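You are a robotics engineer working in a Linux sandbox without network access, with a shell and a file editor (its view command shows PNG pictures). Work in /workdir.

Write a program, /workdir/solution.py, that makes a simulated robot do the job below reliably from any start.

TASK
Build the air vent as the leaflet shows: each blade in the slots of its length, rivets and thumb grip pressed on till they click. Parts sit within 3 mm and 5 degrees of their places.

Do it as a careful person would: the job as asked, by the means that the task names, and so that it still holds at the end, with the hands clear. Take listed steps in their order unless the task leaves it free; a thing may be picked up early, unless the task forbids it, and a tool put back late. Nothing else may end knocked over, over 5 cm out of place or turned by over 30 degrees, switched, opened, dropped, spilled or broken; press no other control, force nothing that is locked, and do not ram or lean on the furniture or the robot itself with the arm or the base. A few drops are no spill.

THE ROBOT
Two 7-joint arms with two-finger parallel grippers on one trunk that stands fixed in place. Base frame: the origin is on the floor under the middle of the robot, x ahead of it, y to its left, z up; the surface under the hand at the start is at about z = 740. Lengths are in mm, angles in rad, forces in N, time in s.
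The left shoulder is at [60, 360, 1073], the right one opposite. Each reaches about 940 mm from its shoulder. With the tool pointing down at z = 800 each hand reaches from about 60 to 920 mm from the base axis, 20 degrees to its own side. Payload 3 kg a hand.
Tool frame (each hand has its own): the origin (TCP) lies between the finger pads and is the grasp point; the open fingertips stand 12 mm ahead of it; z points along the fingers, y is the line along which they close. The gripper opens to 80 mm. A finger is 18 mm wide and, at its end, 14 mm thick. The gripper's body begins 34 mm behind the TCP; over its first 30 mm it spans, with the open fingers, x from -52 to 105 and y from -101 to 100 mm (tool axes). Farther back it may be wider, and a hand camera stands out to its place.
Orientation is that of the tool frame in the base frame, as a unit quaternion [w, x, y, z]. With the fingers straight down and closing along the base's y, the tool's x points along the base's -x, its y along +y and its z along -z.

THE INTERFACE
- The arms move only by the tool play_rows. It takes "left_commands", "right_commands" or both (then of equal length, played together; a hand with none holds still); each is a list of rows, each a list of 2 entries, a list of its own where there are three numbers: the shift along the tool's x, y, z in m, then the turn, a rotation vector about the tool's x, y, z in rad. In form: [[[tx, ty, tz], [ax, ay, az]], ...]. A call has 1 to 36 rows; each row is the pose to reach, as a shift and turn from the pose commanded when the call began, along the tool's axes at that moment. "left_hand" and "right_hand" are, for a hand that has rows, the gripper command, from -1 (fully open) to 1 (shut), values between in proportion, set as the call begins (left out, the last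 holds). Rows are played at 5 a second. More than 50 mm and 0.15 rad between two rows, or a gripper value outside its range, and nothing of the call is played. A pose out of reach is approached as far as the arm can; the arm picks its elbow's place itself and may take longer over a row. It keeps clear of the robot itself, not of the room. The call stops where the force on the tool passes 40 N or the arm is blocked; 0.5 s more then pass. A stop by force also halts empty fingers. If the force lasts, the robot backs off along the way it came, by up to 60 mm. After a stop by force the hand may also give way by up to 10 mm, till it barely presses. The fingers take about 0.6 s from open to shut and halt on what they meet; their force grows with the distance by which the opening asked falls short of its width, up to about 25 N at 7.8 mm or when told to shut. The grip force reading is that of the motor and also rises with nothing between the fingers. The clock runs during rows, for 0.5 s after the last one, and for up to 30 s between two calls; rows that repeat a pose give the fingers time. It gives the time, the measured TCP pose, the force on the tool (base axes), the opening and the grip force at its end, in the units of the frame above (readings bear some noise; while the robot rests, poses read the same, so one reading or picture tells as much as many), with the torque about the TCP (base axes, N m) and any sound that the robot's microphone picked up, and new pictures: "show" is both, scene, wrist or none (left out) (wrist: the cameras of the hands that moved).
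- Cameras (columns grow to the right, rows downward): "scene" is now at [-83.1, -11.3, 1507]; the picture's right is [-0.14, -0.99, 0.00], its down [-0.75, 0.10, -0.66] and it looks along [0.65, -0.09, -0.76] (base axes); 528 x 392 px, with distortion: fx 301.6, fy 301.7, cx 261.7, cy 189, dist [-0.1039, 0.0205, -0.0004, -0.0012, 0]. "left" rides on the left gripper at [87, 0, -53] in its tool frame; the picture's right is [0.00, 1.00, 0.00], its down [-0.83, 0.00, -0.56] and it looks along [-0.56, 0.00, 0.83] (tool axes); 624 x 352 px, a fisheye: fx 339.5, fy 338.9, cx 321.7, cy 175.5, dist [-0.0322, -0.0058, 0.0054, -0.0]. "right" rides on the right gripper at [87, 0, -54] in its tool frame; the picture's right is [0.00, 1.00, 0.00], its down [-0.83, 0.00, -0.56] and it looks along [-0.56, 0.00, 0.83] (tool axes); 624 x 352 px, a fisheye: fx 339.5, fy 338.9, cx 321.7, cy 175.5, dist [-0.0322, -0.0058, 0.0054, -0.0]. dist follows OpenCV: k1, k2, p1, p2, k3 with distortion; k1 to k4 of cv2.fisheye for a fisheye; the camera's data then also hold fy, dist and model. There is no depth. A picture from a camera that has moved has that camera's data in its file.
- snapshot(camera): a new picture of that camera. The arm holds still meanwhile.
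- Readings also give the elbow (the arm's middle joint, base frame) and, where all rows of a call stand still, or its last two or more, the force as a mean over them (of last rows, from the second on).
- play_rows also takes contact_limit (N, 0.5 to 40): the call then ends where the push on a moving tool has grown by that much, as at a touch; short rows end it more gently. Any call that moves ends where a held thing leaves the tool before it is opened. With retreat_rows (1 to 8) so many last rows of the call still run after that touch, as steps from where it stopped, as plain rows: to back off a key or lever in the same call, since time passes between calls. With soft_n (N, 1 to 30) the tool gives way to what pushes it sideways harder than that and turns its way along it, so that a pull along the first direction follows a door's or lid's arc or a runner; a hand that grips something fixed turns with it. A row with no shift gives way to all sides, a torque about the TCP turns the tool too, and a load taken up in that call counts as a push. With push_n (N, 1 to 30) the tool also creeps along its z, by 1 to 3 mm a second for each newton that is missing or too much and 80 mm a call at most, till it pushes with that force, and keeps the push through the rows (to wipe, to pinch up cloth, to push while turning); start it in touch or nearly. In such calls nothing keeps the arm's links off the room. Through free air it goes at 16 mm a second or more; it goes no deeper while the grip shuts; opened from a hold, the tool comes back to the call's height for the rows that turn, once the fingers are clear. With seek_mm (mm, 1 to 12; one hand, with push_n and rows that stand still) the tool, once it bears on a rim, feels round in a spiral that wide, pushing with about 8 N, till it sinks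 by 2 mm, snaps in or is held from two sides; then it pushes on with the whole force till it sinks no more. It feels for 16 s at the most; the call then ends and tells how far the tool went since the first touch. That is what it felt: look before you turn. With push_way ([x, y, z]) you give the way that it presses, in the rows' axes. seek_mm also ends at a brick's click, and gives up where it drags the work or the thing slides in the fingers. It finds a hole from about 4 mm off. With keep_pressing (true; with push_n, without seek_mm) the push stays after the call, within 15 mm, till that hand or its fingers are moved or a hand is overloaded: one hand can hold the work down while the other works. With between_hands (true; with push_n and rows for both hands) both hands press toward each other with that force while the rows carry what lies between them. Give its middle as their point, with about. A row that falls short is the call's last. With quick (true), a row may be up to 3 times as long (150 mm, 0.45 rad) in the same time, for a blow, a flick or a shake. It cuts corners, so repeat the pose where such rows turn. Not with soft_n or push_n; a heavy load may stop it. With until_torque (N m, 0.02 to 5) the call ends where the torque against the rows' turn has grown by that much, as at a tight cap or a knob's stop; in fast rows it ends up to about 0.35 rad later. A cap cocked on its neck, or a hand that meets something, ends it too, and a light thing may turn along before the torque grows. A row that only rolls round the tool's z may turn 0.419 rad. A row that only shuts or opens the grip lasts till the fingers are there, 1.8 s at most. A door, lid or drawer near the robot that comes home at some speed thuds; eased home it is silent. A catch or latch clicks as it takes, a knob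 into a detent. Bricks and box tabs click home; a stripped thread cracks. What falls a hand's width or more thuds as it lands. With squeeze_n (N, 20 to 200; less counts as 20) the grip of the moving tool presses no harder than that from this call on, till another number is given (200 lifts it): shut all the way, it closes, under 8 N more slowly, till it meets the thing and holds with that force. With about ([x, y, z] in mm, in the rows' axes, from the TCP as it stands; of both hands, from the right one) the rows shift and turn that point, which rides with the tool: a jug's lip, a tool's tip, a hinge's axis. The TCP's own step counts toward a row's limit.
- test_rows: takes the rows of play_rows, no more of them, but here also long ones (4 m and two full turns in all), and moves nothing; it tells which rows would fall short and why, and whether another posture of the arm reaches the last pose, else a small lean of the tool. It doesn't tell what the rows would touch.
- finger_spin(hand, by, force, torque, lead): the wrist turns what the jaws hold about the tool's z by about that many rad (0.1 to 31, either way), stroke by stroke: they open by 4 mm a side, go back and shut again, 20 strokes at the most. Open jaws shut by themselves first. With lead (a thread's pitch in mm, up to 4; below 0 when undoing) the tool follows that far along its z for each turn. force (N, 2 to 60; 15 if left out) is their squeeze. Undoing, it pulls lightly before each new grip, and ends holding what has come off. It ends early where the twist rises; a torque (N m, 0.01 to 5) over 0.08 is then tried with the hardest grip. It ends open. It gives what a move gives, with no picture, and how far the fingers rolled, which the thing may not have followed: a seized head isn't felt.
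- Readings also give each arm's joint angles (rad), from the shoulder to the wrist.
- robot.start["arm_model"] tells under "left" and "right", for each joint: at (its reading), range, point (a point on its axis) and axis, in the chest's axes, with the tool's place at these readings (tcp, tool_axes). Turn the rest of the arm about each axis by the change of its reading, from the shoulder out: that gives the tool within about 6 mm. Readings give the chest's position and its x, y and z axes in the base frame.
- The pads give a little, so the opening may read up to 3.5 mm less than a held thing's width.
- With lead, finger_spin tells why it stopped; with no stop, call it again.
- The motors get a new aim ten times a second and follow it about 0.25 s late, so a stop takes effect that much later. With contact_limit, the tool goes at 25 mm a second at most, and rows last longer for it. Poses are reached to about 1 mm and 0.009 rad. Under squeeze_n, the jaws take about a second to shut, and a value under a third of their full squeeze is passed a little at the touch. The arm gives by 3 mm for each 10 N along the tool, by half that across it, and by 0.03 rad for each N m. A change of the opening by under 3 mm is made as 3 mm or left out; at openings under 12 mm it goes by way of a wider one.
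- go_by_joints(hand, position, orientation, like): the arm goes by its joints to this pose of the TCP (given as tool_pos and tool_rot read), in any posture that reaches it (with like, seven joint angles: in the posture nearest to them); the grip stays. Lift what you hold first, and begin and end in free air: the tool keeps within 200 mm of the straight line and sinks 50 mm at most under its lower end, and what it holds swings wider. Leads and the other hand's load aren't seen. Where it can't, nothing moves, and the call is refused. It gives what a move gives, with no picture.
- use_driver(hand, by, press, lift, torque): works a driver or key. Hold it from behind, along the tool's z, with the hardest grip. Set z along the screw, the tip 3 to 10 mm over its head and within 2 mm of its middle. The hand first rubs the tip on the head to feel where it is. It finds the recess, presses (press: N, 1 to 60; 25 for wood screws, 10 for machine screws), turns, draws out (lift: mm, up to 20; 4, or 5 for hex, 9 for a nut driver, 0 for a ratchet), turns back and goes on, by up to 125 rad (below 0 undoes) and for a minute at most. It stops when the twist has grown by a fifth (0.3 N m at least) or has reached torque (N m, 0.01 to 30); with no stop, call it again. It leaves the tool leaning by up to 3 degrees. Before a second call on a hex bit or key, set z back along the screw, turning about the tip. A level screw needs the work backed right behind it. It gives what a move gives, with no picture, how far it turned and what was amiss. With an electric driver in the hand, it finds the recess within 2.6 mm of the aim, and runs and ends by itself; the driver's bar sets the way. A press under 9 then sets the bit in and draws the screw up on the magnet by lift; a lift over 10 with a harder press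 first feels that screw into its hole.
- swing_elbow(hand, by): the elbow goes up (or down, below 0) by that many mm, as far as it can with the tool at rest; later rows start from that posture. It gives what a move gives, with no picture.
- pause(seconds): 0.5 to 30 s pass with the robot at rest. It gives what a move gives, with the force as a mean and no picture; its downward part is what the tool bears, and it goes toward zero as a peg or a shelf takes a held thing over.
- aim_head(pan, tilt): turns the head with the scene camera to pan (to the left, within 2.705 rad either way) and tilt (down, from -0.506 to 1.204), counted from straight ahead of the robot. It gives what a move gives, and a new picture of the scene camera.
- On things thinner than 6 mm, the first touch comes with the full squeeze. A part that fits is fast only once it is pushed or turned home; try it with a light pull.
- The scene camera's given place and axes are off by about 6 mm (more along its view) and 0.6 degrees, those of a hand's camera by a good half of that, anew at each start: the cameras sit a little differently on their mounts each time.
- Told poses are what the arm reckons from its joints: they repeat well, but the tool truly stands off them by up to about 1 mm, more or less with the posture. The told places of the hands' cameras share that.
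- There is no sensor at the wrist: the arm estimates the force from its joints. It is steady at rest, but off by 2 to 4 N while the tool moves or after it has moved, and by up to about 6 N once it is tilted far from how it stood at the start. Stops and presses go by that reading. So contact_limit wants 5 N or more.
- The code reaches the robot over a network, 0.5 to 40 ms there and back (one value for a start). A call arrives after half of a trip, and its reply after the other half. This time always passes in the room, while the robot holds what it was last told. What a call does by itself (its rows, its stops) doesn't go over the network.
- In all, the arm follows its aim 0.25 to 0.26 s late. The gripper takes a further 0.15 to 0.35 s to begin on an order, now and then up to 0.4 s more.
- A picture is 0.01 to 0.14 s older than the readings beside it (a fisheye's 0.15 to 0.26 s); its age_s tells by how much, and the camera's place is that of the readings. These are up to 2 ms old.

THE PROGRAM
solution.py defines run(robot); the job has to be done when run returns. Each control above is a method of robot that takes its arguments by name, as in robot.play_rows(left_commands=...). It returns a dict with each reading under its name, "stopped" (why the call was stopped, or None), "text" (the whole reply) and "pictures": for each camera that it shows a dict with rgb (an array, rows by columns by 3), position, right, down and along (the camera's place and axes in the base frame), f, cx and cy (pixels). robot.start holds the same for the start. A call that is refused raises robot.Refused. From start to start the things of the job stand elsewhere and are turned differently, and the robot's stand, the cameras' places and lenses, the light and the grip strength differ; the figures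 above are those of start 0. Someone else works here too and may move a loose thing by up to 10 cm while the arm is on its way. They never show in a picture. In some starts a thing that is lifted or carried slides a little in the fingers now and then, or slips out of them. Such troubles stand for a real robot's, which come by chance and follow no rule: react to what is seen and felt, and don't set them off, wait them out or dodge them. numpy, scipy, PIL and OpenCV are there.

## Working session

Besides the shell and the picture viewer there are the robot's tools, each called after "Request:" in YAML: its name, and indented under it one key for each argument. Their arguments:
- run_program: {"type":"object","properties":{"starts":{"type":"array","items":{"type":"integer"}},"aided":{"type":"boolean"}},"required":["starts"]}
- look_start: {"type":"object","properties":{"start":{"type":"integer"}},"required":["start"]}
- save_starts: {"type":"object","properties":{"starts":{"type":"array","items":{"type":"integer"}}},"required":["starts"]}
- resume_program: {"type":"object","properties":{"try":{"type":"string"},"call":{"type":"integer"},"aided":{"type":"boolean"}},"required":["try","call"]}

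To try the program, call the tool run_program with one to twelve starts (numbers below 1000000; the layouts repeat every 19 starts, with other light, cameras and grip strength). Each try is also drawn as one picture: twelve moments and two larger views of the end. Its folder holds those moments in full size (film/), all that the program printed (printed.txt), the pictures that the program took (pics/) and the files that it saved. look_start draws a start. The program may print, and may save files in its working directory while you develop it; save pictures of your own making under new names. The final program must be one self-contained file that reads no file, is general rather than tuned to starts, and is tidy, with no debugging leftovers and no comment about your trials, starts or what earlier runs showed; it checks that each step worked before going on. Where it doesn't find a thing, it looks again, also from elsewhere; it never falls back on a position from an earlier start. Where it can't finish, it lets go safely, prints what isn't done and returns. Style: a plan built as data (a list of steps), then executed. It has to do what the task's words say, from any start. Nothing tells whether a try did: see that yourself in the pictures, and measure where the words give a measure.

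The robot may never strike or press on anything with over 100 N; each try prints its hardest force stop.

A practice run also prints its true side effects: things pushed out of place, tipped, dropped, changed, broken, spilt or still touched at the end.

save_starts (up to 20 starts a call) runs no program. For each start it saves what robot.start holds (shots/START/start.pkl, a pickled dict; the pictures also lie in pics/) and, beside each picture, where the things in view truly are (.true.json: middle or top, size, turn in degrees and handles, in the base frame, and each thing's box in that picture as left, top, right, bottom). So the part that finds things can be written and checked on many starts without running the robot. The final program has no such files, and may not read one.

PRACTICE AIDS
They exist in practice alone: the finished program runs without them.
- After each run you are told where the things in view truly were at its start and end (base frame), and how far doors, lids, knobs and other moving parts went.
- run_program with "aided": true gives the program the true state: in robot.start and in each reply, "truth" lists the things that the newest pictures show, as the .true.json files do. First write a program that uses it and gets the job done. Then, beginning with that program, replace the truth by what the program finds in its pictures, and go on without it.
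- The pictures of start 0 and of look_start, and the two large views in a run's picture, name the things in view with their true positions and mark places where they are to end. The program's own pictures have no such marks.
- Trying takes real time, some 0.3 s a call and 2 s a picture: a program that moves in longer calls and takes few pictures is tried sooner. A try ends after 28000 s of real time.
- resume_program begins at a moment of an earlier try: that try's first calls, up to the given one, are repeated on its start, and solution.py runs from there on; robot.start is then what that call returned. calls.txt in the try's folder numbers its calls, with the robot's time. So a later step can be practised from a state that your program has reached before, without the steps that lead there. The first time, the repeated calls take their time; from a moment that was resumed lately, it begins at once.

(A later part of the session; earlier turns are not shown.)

```bash
cd /workdir && wc -l dev/src/* && cat dev/build.sh && cat dev/src/70_ways.py
```

```text
   173 dev/src/10_geometry.py
   118 dev/src/20_arm.py
   108 dev/src/30_shapes.py
   198 dev/src/35_kinds.py
   312 dev/src/40_sight.py
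   137 dev/src/50_hand.py
   127 dev/src/60_bench.py
   342 dev/src/65_eyes.py
   202 dev/src/70_ways.py
   357 dev/src/80_work.py
    43 dev/src/90_plan.py
  2117 total
#!/bin/bash
# usage: build.sh [experiment file [run state]]
cd /workdir
if [ -n "$1" ]; then cat dev/src/*.py dev/rec.py "$1" > solution.py; else cat dev/src/*.py > solution.py; fi
if [ -n "$2" ]; then python3 - "$2" "$3" >> solution.py <<'P'
import sys,zlib,base64
run,n=sys.argv[1],int(sys.argv[2]); m=[int(l.split()[1]) for l in open(f'runs/{run}/states.txt') if int(l.split()[0])==n][0]
print(f'\nRESUME = ({run!r}, {n}, {m}, {base64.b64encode(zlib.compress(open(f"runs/{run}/state_{n:04d}.pkl","rb").read()))!r})'); print('resume at call',m,file=sys.stderr)
P
fi
cat dev/src/*.py > dev/lib.py
python3 -m py_compile solution.py && wc -l solution.py
# ---------------------------------------------------------------- choosing grasps

LETTING_GO = 2.4
CLEARANCE = 1.5
PULL = 45.0
HANDOVER_COST, PUT_DOWN_COST = 3.0, 9.0


@dataclass(eq=False)
class Hold:
    """A way for a hand to have a thing at some place; joints is the arm's posture on the way there."""
    cost: float
    hand: Hand
    grasp: Grasp
    tool: np.ndarray
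    joints: np.ndarray


def cheapest(options):
    return min(options, key=lambda option: option.cost, default=None)


def present_grasp(hand):
    return replace(hand.grasp, tool=inverse(hand.load.local), cost=0.0)


def holds(bench, hand, thing, place, grasps, spare=None, margin=5.0):
    """The ways in which the hand can come down to have the thing at that place by one of the grasps."""
    return reaches(bench, hand, thing, [(grasp, place @ twin @ grasp.tool) for grasp in grasps
                                        for twin in thing.kind.twins], spare, margin)


def reaches(bench, hand, thing, pairs, spare=None, margin=5.0):
    """Holds for those pairs of grasp and tool pose that the hand can come down to."""
    pairs = [(grasp, tool) for grasp, tool in pairs if tool[2, 2] < -0.6 and abs(tool[2, 1]) < 0.45]
    obstacles = bench.obstacles([thing])
    pairs = [(grasp, tool) for grasp, tool in pairs
             if finger_blocks(grasp.width + (grasp.spare if spare is None else spare)).at(tool).gap(obstacles, 1) > 0]
    if not pairs:
        return []
    tools = np.array([tool for _, tool in pairs])
    low, room = hand.arm.solve(tools)
    high, reached = hand.arm.follow(lifted(tools, HOVER), low)
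    room = np.minimum(room, hand.arm.room(high))
    gaps = np.minimum(*(Blocks.join([HAND_BODY.at(lifted(tools, up)), hand.arm.links(joints)]).gap(obstacles)
                        for up, joints in ((0, low), (HOVER, high))))
    costs = 3 * np.maximum(0.35 - room, 0) + 0.06 * np.maximum(20 - gaps, 0) + 3 * np.abs(tools[:, 2, 1])
    costs += hand.strain(high)
    return [Hold(grasp.cost + costs[k], hand, grasp, tool, high[k])
            for k, (grasp, tool) in enumerate(pairs) if reached[k] and room[k] > 0.06 and gaps[k] > margin]


@functools.lru_cache(maxsize=2000)
def meetings(kind, given, taken):
    """Costs and tool poses, in the thing's frame, by which a second hand can take it while the first still has it."""
    def sweep(tools, blocks):
        return Blocks.join([blocks.at(tools @ shift(z=-back)) for back in (0, 8, 20, HOVER)])

    tools = np.array([twin @ taken.tool for twin in kind.twins])
    fingers = [Blocks.join([finger_blocks(grasp.width), finger_blocks(grasp.width + grasp.spare)])
               for grasp in (given, taken)]
    gaps = []
    for first, second in itertools.product((fingers[0], HAND_BODY), (fingers[1], HAND_BODY)):
        gap = np.minimum(sweep(tools, second).gap(first.at(given.tool)), second.at(tools).gap(sweep(given.tool, first)))
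        gaps.append(gap / (6.0 if HAND_BODY in (first, second) else 1.5))
    gaps = np.min(gaps, axis=0)
    skew = np.abs(tools[:, :3, 1] @ given.tool[:3, 1])
    return [(2 / gap + 0.3 * (1 - parallel), tool) for gap, parallel, tool in zip(gaps, skew, tools) if gap > 1]


def handovers(kind, given, finals):
    """Costs, grasps and tool poses for taking a thing from the other hand, so that one of the final holds follows."""
    best = {hold.grasp: hold.cost for hold in sorted(finals, key=lambda hold: -hold.cost)}
    return sorted(((HANDOVER_COST + best[grasp] + cost, grasp, tool) for grasp in best
                   for cost, tool in meetings(kind, given, grasp)), key=lambda option: option[0])


def best_pick(bench, thing, finals):
    """The hold to pick the thing up by: best one that fits its seat, else one to hand it over or move it by."""
    picks = [hold for hand in bench.free_hands for hold in holds(bench, hand, thing, thing.pose, thing.kind.grasps)]
    for pick in picks:
        pick.cost += min((hold.cost for hold in finals[pick.hand] if hold.grasp is pick.grasp), default=PUT_DOWN_COST)
    if picks and cheapest(picks).cost > HANDOVER_COST + 1:
        for pick in picks:
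            if pick.cost > PUT_DOWN_COST:
                onward = handovers(thing.kind, pick.grasp, finals[bench.other(pick.hand)])
                pick.cost += min(onward[0][0] - PUT_DOWN_COST, -0.5) if onward else 0
    return cheapest(picks)


def hooks(thing, side):
    """Grasps and tool poses that set the shut fingertips on the table just beyond the thing, along the x of side."""
    pairs = []
    for yaw, tilt, offset in itertools.product(np.arange(4) * np.pi / 2, STEEP_TILTS, (0, -6, 6)):
        tool = tool_pose((0, offset, 0), yaw, tilt)
        tool = lifted(tool, 2 - finger_blocks(0).at(tool).corners()[..., 2].min())
        tools = side @ np.array([shift(x) for x in np.arange(0, thing.kind.size + 40, 1.5)]) @ tool
        touching = np.nonzero(finger_blocks(0).at(tools).gap(thing.blocks, 4) < 3.5)[0]
        if len(touching) and touching[-1] + 1 < len(tools):
            cost = abs(tilt) + abs(np.sin(yaw)) / 2 + abs(offset) / 10
            pairs.append((Grasp(np.eye(4), 0, 0, cost), tools[touching[-1] + 1]))
    return pairs


def best_pull(bench, thing):
    """A hold with the shut fingertips behind the thing, and the way by which they can draw it into the open."""
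    place, others = thing.pose, Blocks.join(bench.lying([thing]))
    level = heading(min(place[:3, :3].T, key=lambda axis: abs(axis[2])))
    sides = []
    for yaw in np.linspace(0, 2 * np.pi, 16 if thing.kind.size < 30 else 4, endpoint=False):
        side = flat(*place[:2, 3], TABLE, level + yaw)
        stages = np.array([pose(-share * PULL * side[:3, 0]) for share in (0.1, 0.4, 0.7, 1)])
        gaps = thing.blocks.at(stages).gap(others, 100)
        if gaps.min() > min(3, thing.blocks.gap(others) - 1):
            sides.append((np.linalg.norm((stages[-1] @ place)[:2, 3] - (480, 0)) - gaps[-1], side, stages))
    for _, side, stages in sorted(sides, key=lambda option: option[0]):
        pairs = [(grasp, tool) for grasp, tool in hooks(thing, side)
                 if finger_blocks(0).at(stages @ tool).gap(others, 2).min() > 1]
        options = [hold for hand in bench.free_hands for hold in reaches(bench, hand, thing, pairs)]
        for hold in sorted(options, key=lambda option: option.cost)[:8]:
            if reaches(bench, hold.hand, thing, [(hold.grasp, stages[-1] @ hold.tool)]):
                return hold, stages[-1][:3, 3]
    return None


def free_spots(bench, span):
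    """Places before the robot, up to span to either side, the roomiest first; each with its gap to the nearest thing."""
    places = np.array([shift(x, y, TABLE + 8) for x in range(360, 661, 50) for y in range(-span, span + 1, 50)])
    inside = np.all((places[:, :2, 3] > bench.ends[0] + 110) & (places[:, :2, 3] < bench.ends[1] - 110), axis=1)
    room = Blocks.of(((0, 0, 0), (0, 0, 0))).at(places).gap(Blocks.join(bench.lying()), 130)
    order = np.argsort(np.linalg.norm(places[:, :2, 3] - (480, 0), axis=1) / 8 - room)
    return [(places[k, :2, 3], room[k]) for k in order if inside[k]]


def meeting_place(bench, giver, options):
    """Where to hand the giver's load over, low over free table: the giver's hold, and the taker's on the load."""
    taker, given, obstacles = bench.other(giver), inverse(giver.load.local), bench.obstacles()
    hands = (giver, taker, taker, giver)
    ways = list(itertools.product(free_spots(bench, 250)[:10], (0, -0.45, 0.45, -0.9, 0.9)))
    best = (np.inf, None)
    for rank, ((_, grasp, taken), height) in enumerate(itertools.product(options[:6], (805, 835, 870, 920))):
        if best[0] < 1 + 0.3 * rank:
            break
        across = unit(taken[:3, 2] - given[:3, 2])
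        up = unit(np.cross(across, np.cross(-given[:3, 2] - taken[:3, 2] + 0.05 * given[:3, 0], across)))
        between_hands = pose(given[:3, 3], np.array([np.cross(across, up), across, up]).T)
        places = np.array([flat(*spot, height, yaw + np.pi * (giver.side == 'right')) for (spot, _), yaw in ways])
        places = places @ inverse(between_hands)
        tools = [places @ given, places @ taken, places @ taken @ shift(z=-HOVER), places @ given @ shift(z=-HOVER)]
        blocks = (giver.blocks(), hand_blocks(grasp.width + grasp.spare), hand_blocks(WIDE_OPEN), hand_blocks(40))
        gaps = np.min([body.at(tool).gap(obstacles) for body, tool in zip(blocks, tools)], axis=0)
        if gaps.max() < TRAVEL_GAP + 2:
            continue
        (giving, _), (taking, _) = solved = giver.arm.solve(tools[0]), taker.arm.solve(tools[1])
        backed = taker.arm.follow(tools[2], taking), giver.arm.follow(tools[3], giving)
        room = np.min([*(room for _, room in solved),
                       *(hand.arm.room(joints) * reached for hand, (joints, reached) in zip(hands[2:], backed))], axis=0)
        links = [hand.arm.links(joints) for hand, (joints, _) in zip(hands, (*solved, *backed))]
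        gaps = np.min([gaps, *(link.gap(obstacles) for link in links), links[1].gap(HAND_BODY.at(tools[0])),
                       links[0].gap(Blocks.join([links[1], HAND_BODY.at(tools[1])]))], axis=0)
        costs = np.array([0.2 * abs(yaw) + 1 - free / 130 for (_, free), yaw in ways]) + 0.1 * rank
        costs += 3 * np.maximum(0.4 - room, 0) + giver.strain(giving) + taker.strain(taking)
        costs[(gaps < TRAVEL_GAP + 2) | (room < 0.12)] = np.inf
        k = costs.argmin()
        if costs[k] < best[0]:
            best = costs[k], (Hold(0, giver, giver.grasp, tools[0][k], giving[k]),
                              Hold(0, taker, grasp, taken, backed[0][0][k]))
    return best[1]


def resting_place(bench, hand, finals):
    """A hold by which the hand can lay its load down so that it can be taken up in a better way."""
    load, grasp = hand.load, present_grasp(hand)
    held, best = load.local, None
    hand.load = None
    for spot, _ in free_spots(bench, 350)[:8]:
        for rest, yaw in itertools.product(load.kind.rests, np.arange(8) * np.pi / 4):
            load.put(flat(*spot, 0, yaw) @ rest, None)
            if load.blocks.gap(Blocks.join(bench.lying([load]))) < 25:
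                continue
            hold = cheapest(holds(bench, hand, load, lifted(load.pose, CLEARANCE), [grasp]))
            pick = hold and best_pick(bench, load, finals)
            if pick and pick.cost + hold.cost < (best.cost if best else PUT_DOWN_COST):
                best = Hold(pick.cost + hold.cost, hand, grasp, hold.tool, hold.joints)
        if best:
            break
    hand.load, load.local, load.base = load, held, hand
    return best


def any_resting_place(bench, hand):
    """A hold by which the hand can set its load on free table as it hangs in the fingers."""
    for spot, _ in free_spots(bench, 350):
        for yaw in (0, np.pi / 2, -np.pi / 2):
            tool = tool_pose((*spot, 0), yaw)
            tool = lifted(tool, TABLE + CLEARANCE - hand.blocks().at(tool).corners()[..., 2].min())
            if hold := cheapest(holds(bench, hand, hand.load, tool @ hand.load.local, [present_grasp(hand)])):
                if hand.load.kind.blocks.at(tool @ hand.load.local).gap(Blocks.join(bench.lying())) > 10:
                    return hold
    raise Trouble(f'there is no room to lay the {hand.load.kind.name} down')
```

```bash
cd /workdir && cat dev/c23.py dev/c21.py dev/rec.py dev/e0.py
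```

```text
from c21 import *
import time
for s in (35,47,49):
    b,f=last_state(f'021_start{s}'); be=b.bench
    for p in be.things:
        if p.base is None and p.kind in (RIVET,GRIP,RAIL):
            t=time.time(); ff=[x for x in FITTINGS if x.kind is p.kind and x not in b.built][0]
            h=best_pick(be,p,b.finals(ff,p)); u=best_pull(be,p) if p is b.part_for(f) or not h else None
            if not h or h.cost>9 or u: print(s,p.kind.name,p.pose[:2,3].round(),h and f'{h.hand.side} w{h.grasp.width} cost {h.cost:.1f} tilt {np.arccos(-h.tool[2,2]):.2f}','| pull',u and (u[0].hand.side,u[1].round(),round(u[0].cost,1),u[0].tool[:3,3].round(),round(np.arccos(-u[0].tool[2,2]*.9999),2)),round(time.time()-t,1))
from rp import *
import sys
def last_state(run):
    n=max(int(f[-8:-4]) for f in glob.glob(f'/workdir/runs/{run}/state_*.pkl')); r=Replay.__new__(Replay)
    b,i=state(run,n,r); return b,FITTINGS[i]
if __name__=='__main__':
  for s in (35,47,49):
    b,f=last_state(f'021_start{s}'); be=b.bench; p=b.part_for(f)
    print(s,p.kind.name,p.pose[:3,3].round(),round(np.degrees(heading(p.pose[:3,2] if p.kind is RIVET else p.pose[:3,0]))),'ends',be.ends[1])
    for t in be.things:
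        if t is not p and t.base is None:
            g=p.blocks.gap(t.blocks,80)
            if g<80: print('    ',t.kind.name,t.pose[:3,3].round(),round(np.degrees(heading(t.pose[:3,0]))),'gap',g.round(), carry(inverse(t.pose),p.pose[:3,3]).round() if t.kind is LEAFLET else '')
    for c in be.clutter:
        if p.blocks.gap(c,80)<80: print('     clutter',p.blocks.gap(c,80).round())


# ---- development wrapper
import pickle, time, sys, os, traceback, io, zlib, base64
np.set_printoptions(suppress=True, precision=2, linewidth=200)
class Rec:
    def __init__(s, robot, n=0):
        s.r = robot; s.start = robot.start; s.Refused = robot.Refused; s.f = open('calls.pkl', 'wb'); s.n = n; s.last = s.read = robot.start; s.refused = 0; s.readn = n
        pickle.dump(('start', {}, s.slim(robot.start)), s.f)
    def slim(s, rep):
        rep = dict(rep)
        if rep.get('pictures'):
            rep['pictures'] = {k: {**p, 'rgb': cv2.imencode('.png', np.asarray(p['rgb']), [cv2.IMWRITE_PNG_COMPRESSION, 1])[1]} for k, p in rep['pictures'].items()}
        return rep
    def __getattr__(s, name):
        def call(**kw):
            s.n += 1
            try: rep = getattr(s.r, name)(**kw)
            except s.Refused as e:
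                pickle.dump((name, kw, str(e)), s.f); s.f.flush(); log('REFUSED', name, e); s.refused += 1; raise
            pickle.dump((name, kw, s.slim(rep)), s.f); s.f.flush(); s.last = rep
            if 'left_width' in rep: s.read = rep; s.readn = s.n - s.refused
            more = extra(rep['text']) if name != 'snapshot' else []
            if more: log('>>', name, ' | '.join(m[:110] for m in more), [rep[h + '_ft_force'] for h in ('left', 'right')])
            return rep
        return call
def extra(text):
    return [l for l in text.split('head pan, tilt')[-1].split('\n')[1:] if l.strip() and not l.startswith('stops so far')]
DEV = dict(robot=None, log=None, depth=0)
import builtins
def print(*a, **k):
    if 'file' in k: return builtins.print(*a, **k)
    log('PRINT', *a)
    if str(a[0]).startswith('Not'): builtins.print(' '.join(map(str, a))[:90])
def log(*a):
    print(DEV['robot'].n, ' ' * DEV['depth'], *a, file=DEV['log'], flush=True)
def brief(x):
    if isinstance(x, Thing): return x.kind.name + '@' + brief(x.pose)
    if isinstance(x, Hand): return x.side
    if isinstance(x, Fitting): return x.name
    if isinstance(x, Hold): return f'{x.hand.side} cost {x.cost:.1f} w{x.grasp.width} {brief(x.tool)} tilt {np.arccos(np.clip(-x.tool[2, 2], -1, 1)):.2f}'
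    if isinstance(x, np.ndarray) and x.shape == (4, 4): return f'({x[0,3]:.1f},{x[1,3]:.1f},{x[2,3]:.1f} {np.degrees(heading(x[:3,0])):.1f})'
    if isinstance(x, (float, np.floating)): return f'{x:.2f}'
    if isinstance(x, (bool, np.bool_, int, str)): return str(x)
    return ''
def traced(cls, name, after=None):
    f = getattr(cls, name)
    def g(self, *a, **k):
        if not after: log(name, *[brief(x) for x in a])
        DEV['depth'] += 1
        try: r = f(self, *a, **k)
        except Trouble as e:
            if not hasattr(e, 'told'): e.told = 1; log('TROUBLE in', name, e)
            raise
        finally: DEV['depth'] -= 1
        if after: log(name, after(self, r, *a, **k))
        return r
    setattr(cls, name, g)
SUP = []
def instrument():
    global support
    plain = support
    def support(s):
        v = plain(s); SUP.append(f'{v:.2f}/{sum(len(x.found) for x in s)}'); return v
    def sups():
        out = ' '.join(SUP); SUP.clear(); return out
    def slip(h): return (lambda d: np.r_[d[:3, 3], 1e3 * Rotation.from_matrix(h.load.local[:3, :3] @ h.grasp.tool[:3, :3]).as_rotvec()].round(1))(h.load.local - inverse(h.grasp.tool))
    for n in ('settle', 'drag', 'pick', 'hand_over', 'put_down', 'insert', 'slide', 'tamp', 'recover'): traced(Builder, n)
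    traced(Eyes, 'locate')
    traced(Eyes, 'spot', lambda s, r, t, *a: f'{r} {brief(t)} {sups()}')
    traced(Eyes, 'calibrate', lambda s, r, h, v: f'{h.side} {sups()} {h.mount.offset() * [1, 1, 1, 1e3, 1e3, 1e3]}')
    traced(Eyes, 'gauge_load', lambda s, r, h, v: f'{brief(r)} slip {slip(h)} {sups()}')
    traced(Eyes, 'gauge_seat', lambda s, r, h, w, a: f'{brief(w)} {brief(r)} slip {slip(h)} {sups()}')
    traced(Hand, 'press', lambda s, r: f'{s.clicked} {s.pose[:3, 3]} {s.force}')
    traced(Eyes, 'misfit', lambda s, r, p, seat, hs: f'{r:.2f} {(step_between(seat, p.local) * [1, 1, 1, 1e3, 1e3, 1e3]).round(1)} {sups()}')
    traced(Eyes, 'survey', lambda s, r: '; '.join(brief(t) for t in s.bench.things) + str(s.bench.ends))
    traced(Eyes, 'sort_blades', lambda s, r: str([t.kind.name.split()[1] for t in s.bench.things if 'mm' in t.kind.name]) + str(np.sort(s.scores, axis=1)[:, -2:].T).replace('\n', ''))
    traced(Builder, 'lower', lambda s, r, h, g, f: f'{(step_between(g, h.pose) * [1, 1, 1, 1e3, 1e3, 1e3]).round(1)} force {h.force} width {h.opening}')
    advance = Builder.advance
    def saving(self, f):
        r = DEV['robot']
        with open(f'state_{r.n:04d}.pkl', 'wb') as out: Saver(out).dump((self, FITTINGS.index(f)))
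        with open('states.txt', 'a') as out: print(r.n, r.readn, mark(r.read), file=out)
        return advance(self, f)
    Builder.advance = saving
CLASSES = (Builder, Bench, Eyes, Hand, Arm, Thing, Guess, Blocks, Grasp)
def fixtures():
    kinds = [FRAME, RAIL, RIVET, GRIP, RACK, STAND, LEAFLET, *BLADES.values()]
    return {'robot': DEV['robot'], **{f'k{i}': k for i, k in enumerate(kinds)}, **{f'g{i}.{j}': g for i, k in enumerate(kinds) for j, g in enumerate(k.grasps)},
            **{f'f{i}': f for i, f in enumerate(FITTINGS)}, **{c.__name__: c for c in CLASSES}}
class Saver(pickle.Pickler):
    def __init__(s, f): super().__init__(f); s.ids = {id(v): k for k, v in fixtures().items()}
    def persistent_id(s, o): return s.ids.get(id(o))
class Loader(pickle.Unpickler):
    def persistent_load(s, k): return fixtures()[k]
def mark(rep): return str([rep.get(k) for k in ('left_tool_pos', 'right_tool_pos', 'left_joint angles', 'right_joint angles')]).replace(' ', '')
RESUME = None
plain_run = run
def run(robot):
    global Builder, PLAN
    DEV['log'] = open('log.txt', 'w'); DEV['robot'] = robot = Rec(robot, RESUME[2] if RESUME else 0); instrument(); t0 = time.time()
    log('BEGIN', RESUME and RESUME[:3], mark(robot.start))
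    try:
        if RESUME:
            builder, k = Loader(io.BytesIO(zlib.decompress(base64.b64decode(RESUME[3])))).load()
            PLAN = PLAN[3 + k:]; plain = Builder; Builder = lambda r: builder; Builder.__dict__.update(finish=plain.finish, recover=plain.recover)
        plain_run(robot)
    except Exception:
        log(traceback.format_exc()); raise
    finally:
        log('END real', round(time.time() - t0), 'cpu', round(time.process_time()), 'sim', robot.last.get('time_s'))
```

```bash
cd /workdir && cat dev/src/10_geometry.py dev/src/20_arm.py dev/src/30_shapes.py
```

```text
"""Builds the air vent: seven blades, two keeper rails, four push rivets and the thumb grip.

Lengths are in mm, angles in rad; a pose is a 4 x 4 matrix in the base frame.
"""
import functools
import heapq
import itertools
from dataclasses import dataclass, field, replace

import cv2
import numpy as np
from scipy.optimize import linear_sum_assignment
from scipy.spatial.transform import Rotation

X, Y, Z = np.eye(3)
TABLE = 740.0


class Trouble(Exception):
    """A step did not work out; it may be tried again."""


# ---------------------------------------------------------------- poses

def pose(place=(0, 0, 0), axes=None):
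    out = np.eye(4)
    out[:3, 3] = place
    if axes is not None:
        out[:3, :3] = axes
    return out


def shift(x=0.0, y=0.0, z=0.0):
    return pose((x, y, z))


def turn(axis, angle=1.0):
    return pose(axes=Rotation.from_rotvec(np.asarray(axis, float) * angle).as_matrix())


def flat(x, y, z, yaw):
    return shift(x, y, z) @ turn(Z, yaw)


def inverse(t):
    return pose(-t[:3, :3].T @ t[:3, 3], t[:3, :3].T)


def carry(t, points):
    return np.asarray(points, float) @ t[:3, :3].T + t[:3, 3]


def nudge(step):
    """The pose for a shift and a rotation vector."""
    return pose(step[:3], Rotation.from_rotvec(step[3:6]).as_matrix())


def step_between(a, b):
    """Shift and rotation vector from a to b, in a's axes."""
    d = inverse(a) @ b
    return np.r_[d[:3, 3], Rotation.from_matrix(d[:3, :3]).as_rotvec()]


def apart(a, b):
    """Distance and angle between two poses."""
    step = step_between(a, b)
    return np.linalg.norm(step[:3]), np.linalg.norm(step[3:])


def between(a, b, stride, swing):
    """Poses along the straight way from a to b, b included."""
    step = step_between(a, b)
    count = int(max(1, np.ceil(np.linalg.norm(step[:3]) / stride), np.ceil(np.linalg.norm(step[3:]) / swing)))
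    return [a @ nudge(step * (k + 1) / count) for k in range(count)]


def nearest_on(a, b, t):
    """The pose on the straight way from a to b that lies nearest to t."""
    step = step_between(a, b)
    return a @ nudge(step * np.clip(step_between(a, t)[:3] @ step[:3] / (step[:3] @ step[:3] + 1e-9), 0, 1))


def lifted(t, height):
    return shift(z=height) @ t


def bulge(places):
    """How far the places stray from an even way between the first and the last."""
    return np.linalg.norm(places - np.linspace(places[0], places[-1], len(places)), axis=1).max()


def heading(vector):
    return float(np.arctan2(vector[1], vector[0]))


def unit(vector):
    return vector / (np.linalg.norm(vector, axis=-1, keepdims=True) + 1e-12)


def squared_up(axes):
    u, _, vt = np.linalg.svd(axes)
    return u @ vt


# ---------------------------------------------------------------- clearance

class Blocks:
    """Rounded boxes: poses (..., n, 4, 4), half sizes (n, 3) and radii (n)."""

    def __init__(self, poses, halves, radii):
        self.poses, self.halves, self.radii = poses, halves, radii

    @staticmethod
    def of(*boxes):
        """Each box is (low corner, high corner) or (low corner, high corner, radius)."""
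        low, high = (np.array([box[k] for box in boxes], float) for k in (0, 1))
        radii = np.array([box[2] if len(box) > 2 else 0.0 for box in boxes])
        return Blocks(np.array([pose(p) for p in (low + high) / 2]), np.abs(high - low) / 2, radii)

    @staticmethod
    def join(groups):
        lead = np.broadcast_shapes(*(g.poses.shape[:-3] for g in groups))
        poses = [np.broadcast_to(g.poses, lead + g.poses.shape[-3:]) for g in groups]
        return Blocks(np.concatenate(poses, axis=-3), np.vstack([g.halves for g in groups]),
                      np.concatenate([g.radii for g in groups]))

    def at(self, t):
        return Blocks(np.asarray(t)[..., None, :, :] @ self.poses, self.halves, self.radii)

    def grown(self, margin):
        return Blocks(self.poses, self.halves, self.radii + margin)

    def corners(self):
        signs = np.array(list(itertools.product((-1, 1), repeat=3)))
        return np.array([carry(t, signs * (half + radius)) for t, half, radius in zip(self.poses, self.halves, self.radii)])

    def gap(self, other, limit=30.0):
        """The least distance to the other blocks (below 0: they overlap), told up to limit."""
        lead = np.broadcast_shapes(self.poses.shape[:-3], other.poses.shape[:-3])
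        a, b = (np.broadcast_to(g.poses, lead + g.poses.shape[-3:]).reshape(-1, len(g.radii), 4, 4)
                for g in (self, other))
        offset = b[:, None, :, :3, 3] - a[:, :, None, :3, 3]
        inside = np.abs(np.einsum('nijk,njkl->nijl', offset, b[..., :3, :3])) - other.halves
        rough = (np.linalg.norm(np.maximum(inside, 0), axis=-1) - other.radii
                 - (np.linalg.norm(self.halves, axis=1) + self.radii)[:, None])
        n, i, j = np.nonzero(rough < limit)
        axes_a, axes_b, offset = a[n, i, :3, :3].swapaxes(1, 2), b[n, j, :3, :3].swapaxes(1, 2), offset[n, i, j]
        crossed = np.cross(axes_a[:, :, None], axes_b[:, None, :]).reshape(-1, 9, 3)
        ways = unit(np.concatenate([axes_a, axes_b, crossed, offset[:, None]], axis=1))
        spread = (np.abs(ways @ axes_a.swapaxes(1, 2)) @ self.halves[i, :, None]
                  + np.abs(ways @ axes_b.swapaxes(1, 2)) @ other.halves[j, :, None])
        gaps = (np.abs(ways @ offset[..., None]) - spread)[..., 0]
        gaps[np.linalg.norm(ways, axis=-1) < 0.5] = -np.inf
        least = np.full(len(a), float(limit))
        np.minimum.at(least, n, gaps.max(axis=1) - self.radii[i] - other.radii[j])
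        return least.reshape(lead)

    def hide(self, eye, points, slack=0.3):
        """Which points lie behind these blocks as seen from the place eye."""
        axes, offsets = self.poses[:, :3, :3], eye - self.poses[:, :3, 3]
        halves = self.halves + self.radii[:, None]
        rays = unit(points - eye)
        nearest = -rays @ offsets.T
        n, m = np.nonzero((offsets ** 2).sum(axis=1) - np.maximum(nearest, 0) ** 2 < (halves ** 2).sum(axis=1))
        start = np.einsum('mk,mkl->ml', offsets, axes)[m]
        way = np.einsum('nk,nkl->nl', rays[n], axes[m]) + 1e-12
        first, second = (-halves[m] - start) / way, (halves[m] - start) / way
        enter, leave = np.minimum(first, second).max(axis=1), np.maximum(first, second).min(axis=1)
        hidden = np.zeros(len(points), bool)
        hidden[n[(enter < leave) & (leave > 0) & (enter < np.linalg.norm(points[n] - eye, axis=1) - slack)]] = True
        return hidden


# ---------------------------------------------------------------- the arms

FINGERTIP = 12.4
POINTING_DOWN = turn(Y, np.pi)
CAMERA_MOUNT = pose((86.6, 0, -53.4), squared_up(np.array([[0, -.8264, -.563], [1, 0, 0], [0, -.563, .8264]])))
HAND_BODY = Blocks.join([
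    Blocks.of(((-16, -95, -60), (16, 95, -40), 6), ((-20, -92, -92), (20, 92, -60), 11),
              ((-53, -20, -86), (-25, 20, -46)), ((0, 0, -175), (0, 0, -140), 48),
              ((20, -8, -102), (80, 8, -70))),
    Blocks.of(((-15, -15, -28), (15, 15, 1))).at(CAMERA_MOUNT)])
EASY_POSTURE = np.array([0.0, 0.0, 0.25, 2.0, 0.0, 0.9, -0.8])
POSTURE_WEIGHTS = np.array([0.15, 0.15, 1.0, 0.1, 0.25, 0.1, 0.05])


@functools.lru_cache(maxsize=200)
def finger_blocks(opening):
    half = opening / 2
    return Blocks.of(*[box for s in (-1, 1) for box in (
        ((-6, s * half, 9), (6, s * (half + 14), FINGERTIP)),
        ((-9.5, s * half, -5), (9.5, s * (half + 14), 9.5)),
        ((-10, s * (half + 8), -13), (10, s * (half + 20), -5)),
        ((-10.5, s * (half + 8), -36), (10.5, s * (half + 27), -13)))])


def hand_blocks(opening):
    return Blocks.join([finger_blocks(opening), HAND_BODY])


def tool_pose(place, yaw, pitch=0.0):
    """The fingers point down; at yaw 0 the camera looks ahead, and more pitch raises its view."""
    return pose(place) @ turn(Z, yaw) @ turn(Y, -pitch) @ POINTING_DOWN


def viewing_pose(target, distance, yaw, pitch=0.0):
    """The tool pose that has target in the middle of the hand camera's picture."""
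    tool = tool_pose((0, 0, 0), yaw, pitch)
    return pose(np.asarray(target, float) - carry(tool @ CAMERA_MOUNT, distance * Z)) @ tool


class Arm:
    """Kinematics of one arm; every method takes many postures or poses at once."""

    def __init__(self, model, chest):
        self.rest = np.array(model['at'])
        self.low, self.high = np.array(model['range']).T
        self.points = carry(chest, model['point'])
        self.axes = unit(np.array(model['axis']) @ chest[:3, :3].T)
        self.tool = chest @ pose(model['tcp'], squared_up(np.array(model['tool_axes']).T))
        self.shoulder = self.points[0]

    def chain(self, q):
        """Tool poses, and the joints' points and axes, for the postures q (n, 7)."""
        t = np.tile(np.eye(4), (len(q), 1, 1))
        points, axes = np.empty((2, len(q), 7, 3))
        for k, (point, axis) in enumerate(zip(self.points, self.axes)):
            points[:, k] = t[:, :3, :3] @ point + t[:, :3, 3]
            axes[:, k] = t[:, :3, :3] @ axis
            angle = (q[:, k] - self.rest[k])[:, None, None]
            skew = np.cross(np.eye(3), axis)
            joint = np.tile(np.eye(4), (len(q), 1, 1))
            joint[:, :3, :3] += np.sin(angle) * skew + (1 - np.cos(angle)) * (skew @ skew)
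            joint[:, :3, 3] = point - joint[:, :3, :3] @ point
            t = t @ joint
        return t @ self.tool, points, axes

    def follow(self, goals, q, ease=0.0, rounds=8):
        """Postures that reach the goals from q, and which of them do; ease draws them to an easy posture."""
        q = np.array(q, float)
        for k in range(rounds + 1):
            tools, points, axes = self.chain(q)
            error = np.hstack([(goals[:, :3, 3] - tools[:, :3, 3]) / 400, Rotation.from_matrix(
                goals[:, :3, :3] @ tools[:, :3, :3].swapaxes(1, 2)).as_rotvec()])
            if k == rounds:
                break
            jacobian = np.concatenate([np.cross(axes, tools[:, None, :3, 3] - points) / 400, axes], axis=2)
            solver = jacobian @ np.linalg.inv(jacobian.swapaxes(1, 2) @ jacobian + 2e-4 * np.eye(6))
            wish = (EASY_POSTURE - q) * POSTURE_WEIGHTS
            wish += 3 * (np.maximum(self.low + 0.5 - q, 0) - np.maximum(q - self.high + 0.5, 0))
            wish *= ease if k < rounds - 4 else 0.0
            move = wish + (solver @ (error - np.einsum('nk,nkl->nl', wish, jacobian))[..., None])[..., 0]
            move *= np.minimum(1, 0.4 / (np.abs(move).max(axis=1, keepdims=True) + 1e-9))
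            q = np.clip(q + move, self.low, self.high)
        return q, np.linalg.norm(error, axis=1) < 0.003

    def solve(self, goals):
        """Easy postures for the goals, with their room to spare (rad; below 0: out of reach)."""
        goals = np.asarray(goals)
        q = np.tile(EASY_POSTURE, (len(goals), 1))
        q[:, 0] = self.rest[0] + self.axes[0, 2] * (
            np.arctan2(*(goals[:, 1::-1, 3] - self.shoulder[1::-1]).T) - heading(self.tool[:3, 3] - self.shoulder))
        q[:, 2] = 0
        tools, _, axes = self.chain(q)
        twist = Rotation.from_matrix(goals[:, :3, :3] @ tools[:, :3, :3].swapaxes(1, 2)).as_quat()
        roll = 2 * np.arctan2((twist[:, :3] * axes[:, 6]).sum(axis=1), twist[:, 3])
        q[:, 6] = np.clip(q[:, 6] + (roll + np.pi) % (2 * np.pi) - np.pi, self.low[6], self.high[6])
        q, reached = self.follow(goals, q, ease=0.5, rounds=26)
        return q, np.where(reached, self.room(q), -1.0)

    def room(self, q):
        """How far the postures are from a joint's end or a stretched elbow."""
        return np.minimum(np.minimum(q - self.low, self.high - q).min(axis=1), q[:, 3] - 0.55)

    def links(self, q):
        """Blocks round the upper arm, forearm and wrist."""
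        tools, points, axes = self.chain(q)
        ends = [(points[:, 1], points[:, 3], 75), (points[:, 3], points[:, 5], 70),
                (points[:, 5] - 55 * axes[:, 5], points[:, 5] + 55 * axes[:, 5], 52)]
        back = unit(points[:, 6] - tools[:, :3, 3])
        ends.append((points[:, 6] + 70 * back, points[:, 6] + 145 * back, 50))
        poses = np.tile(np.eye(4), (len(q), len(ends), 1, 1))
        for k, (a, b, _) in enumerate(ends):
            along = unit(b - a)
            across = unit(np.cross(along, [0.31, 0.57, 0.76]))
            poses[:, k, :3] = np.stack([along, across, np.cross(along, across), (a + b) / 2], axis=-1)
        halves = np.array([[np.linalg.norm(b[0] - a[0]) / 2, 0, 0] for a, b, _ in ends])
        return Blocks(poses, halves, np.array([radius for _, _, radius in ends], float))


# ---------------------------------------------------------------- outlines

@dataclass
class Outline:
    """Points on a thing's edges, each with its direction and the normals of the two faces that meet there."""
    points: np.ndarray
    along: np.ndarray
    faces: np.ndarray
    sharp: np.ndarray
    bright: np.ndarray

    @staticmethod
    def edge(a, b, first, second, sharp=True, bright=False, step=2.0, trim=0.9):
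        """An edge that is not sharp shows only as a silhouette; bright: the first face is the lighter side."""
        a, b = np.array(a, float), np.array(b, float)
        length = np.linalg.norm(b - a)
        count = max(1, round((length - 2 * trim) / step))
        spots = length / 2 + ((np.arange(count) + 0.5) / count - 0.5) * max(length - 2 * trim, 0)
        along = np.tile(unit(b - a), (count, 1))
        return Outline(a + spots[:, None] * along, along, np.tile(unit(np.array([first, second], float)), (count, 1, 1)),
                       np.full(count, sharp), np.full(count, bright))

    @staticmethod
    def join(pieces):
        return Outline(*(np.concatenate(column) for column in zip(*(vars(piece).values() for piece in pieces))))

    @staticmethod
    def rim(corners, z, up=1, **style):
        """The border of a level face; its corners run anticlockwise, or clockwise round an opening."""
        return Outline.join([Outline.edge((*a, z), (*b, z), up * Z, (b[1] - a[1], a[0] - b[0], 0), **style)
                             for a, b in zip(corners, [*corners[1:], corners[0]])])

    @staticmethod
    def hole(x, y, z, radius, up=1):
        corners = [(x + radius * np.cos(a), y - radius * np.sin(a)) for a in np.arange(12) * np.pi / 6]
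        return Outline.rim(corners, z, up, bright=True)

    @staticmethod
    def prism(corners, low, high, step=2.0):
        pieces = [Outline.rim(corners, high, step=step), Outline.rim(corners, low, -1, step=step)]
        for before, corner, after in zip(*(np.roll(corners, k, axis=0) for k in (1, 0, -1))):
            first, second = (np.cross((*way, 0), Z) for way in (corner - before, after - corner))
            if np.cross(first, second)[2] > 0:
                pieces.append(Outline.edge((*corner, low), (*corner, high), first, second, step=min(step, (high - low) / 8)))
        return Outline.join(pieces)

    @staticmethod
    def bevel(x, y, z, size):
        """The silhouettes of a bevelled top face at the height z."""
        pieces = []
        for k, (out, side) in enumerate(((x, y), (y, x)) * 2):
            for inset, first in ((0, X), (size, Z)):
                a, b = ((out - inset, s * (side - inset), z - size + inset) for s in (-1, 1))
                pieces.append(Outline.edge(a, b, first, X + Z, False, step=1).at(turn(Z, k * np.pi / 2)))
        return Outline.join(pieces)

    @staticmethod
    def lathe(profile, sides=32):
        """A turned part; the profile lists (radius, z) from the bottom up."""
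        normals = unit(np.array([(b[1] - a[1], 0, a[0] - b[0]) for a, b in itertools.pairwise(profile)]))
        half = turn(Z, np.pi / sides)[:3, :3]
        pieces = []
        for (r, z), (r2, z2), normal, following in zip(profile, profile[1:], normals, [*normals[1:], None]):
            if z2 > z:
                pieces.append(Outline.edge((r, 0, z), (r2, 0, z2), half.T @ normal, half @ normal, False, step=1, trim=0.5))
            if following is not None and np.cross(following, normal)[1] > 0:
                pieces.append(Outline.edge((r2, -0.1, z2), (r2, 0.1, z2), normal, following, normal @ following < 0.3))
        return Outline.join([Outline.join(pieces).at(turn(Z, 2 * np.pi * k / sides)) for k in range(sides)])

    def at(self, t):
        axes = t[:3, :3].T
        return Outline(carry(t, self.points), self.along @ axes, self.faces @ axes, self.sharp, self.bright)

    def bevelled(self, size):
        """The outline with its points in the middles of bevels of that size."""
        return Outline(self.points - size / 2 * self.faces.sum(axis=1), self.along, self.faces, self.sharp, self.bright)

    def only(self, keep):
        return Outline(*(column[keep] for column in vars(self).values()))

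    def turned_to(self, eyes):
        """Which points show from the places eyes (..., 3), leaving aside what may hide them."""
        facing = np.einsum('...nk,nfk->...nf', unit(eyes[..., None, :] - self.points), self.faces)
        silhouette = (facing[..., 0] > 0) != (facing[..., 1] > 0)
        crease = self.sharp & (facing.min(axis=-1) > 0.17)
        return np.where(self.bright, facing[..., 0] > 0.05, silhouette | crease)

    def outward(self):
        """The way out of the first face across the edge."""
        first, second = self.faces[:, 0], self.faces[:, 1]
        return unit(second - first * (first * second).sum(axis=1, keepdims=True))


def finger_outline(opening):
    """The edges of the dark pads and of the metal behind them, as the hand's own camera sees them."""
    pieces = []
    for s in (-1, 1):
        inner, joint, outer = (s * (opening / 2 + depth) for depth in (1.0, 9.02, 13.9))
        front, root, tip = 9.6, -5.4, 8.33
        pieces += [Outline.edge((front, joint, root), (front, joint, tip), X, -s * Y, bright=True, step=1, trim=1.5),
                   Outline.edge((front, joint, root), (-front, joint, root), -Z, -s * Y, bright=True, step=1, trim=2),
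                   Outline.edge((front, inner, tip), (front, joint, tip), X, Z, step=1),
                   Outline.edge((9.92, joint, tip), (9.92, outer, tip), X, Z, step=1),
                   Outline.edge((9.92, outer, root), (9.92, outer, tip), X, s * Y, step=1, trim=1.5),
                   Outline.edge((-front, inner, root), (-front, joint, root), -Z, -X, step=1, trim=1.5)]
    return Outline.join(pieces)
```

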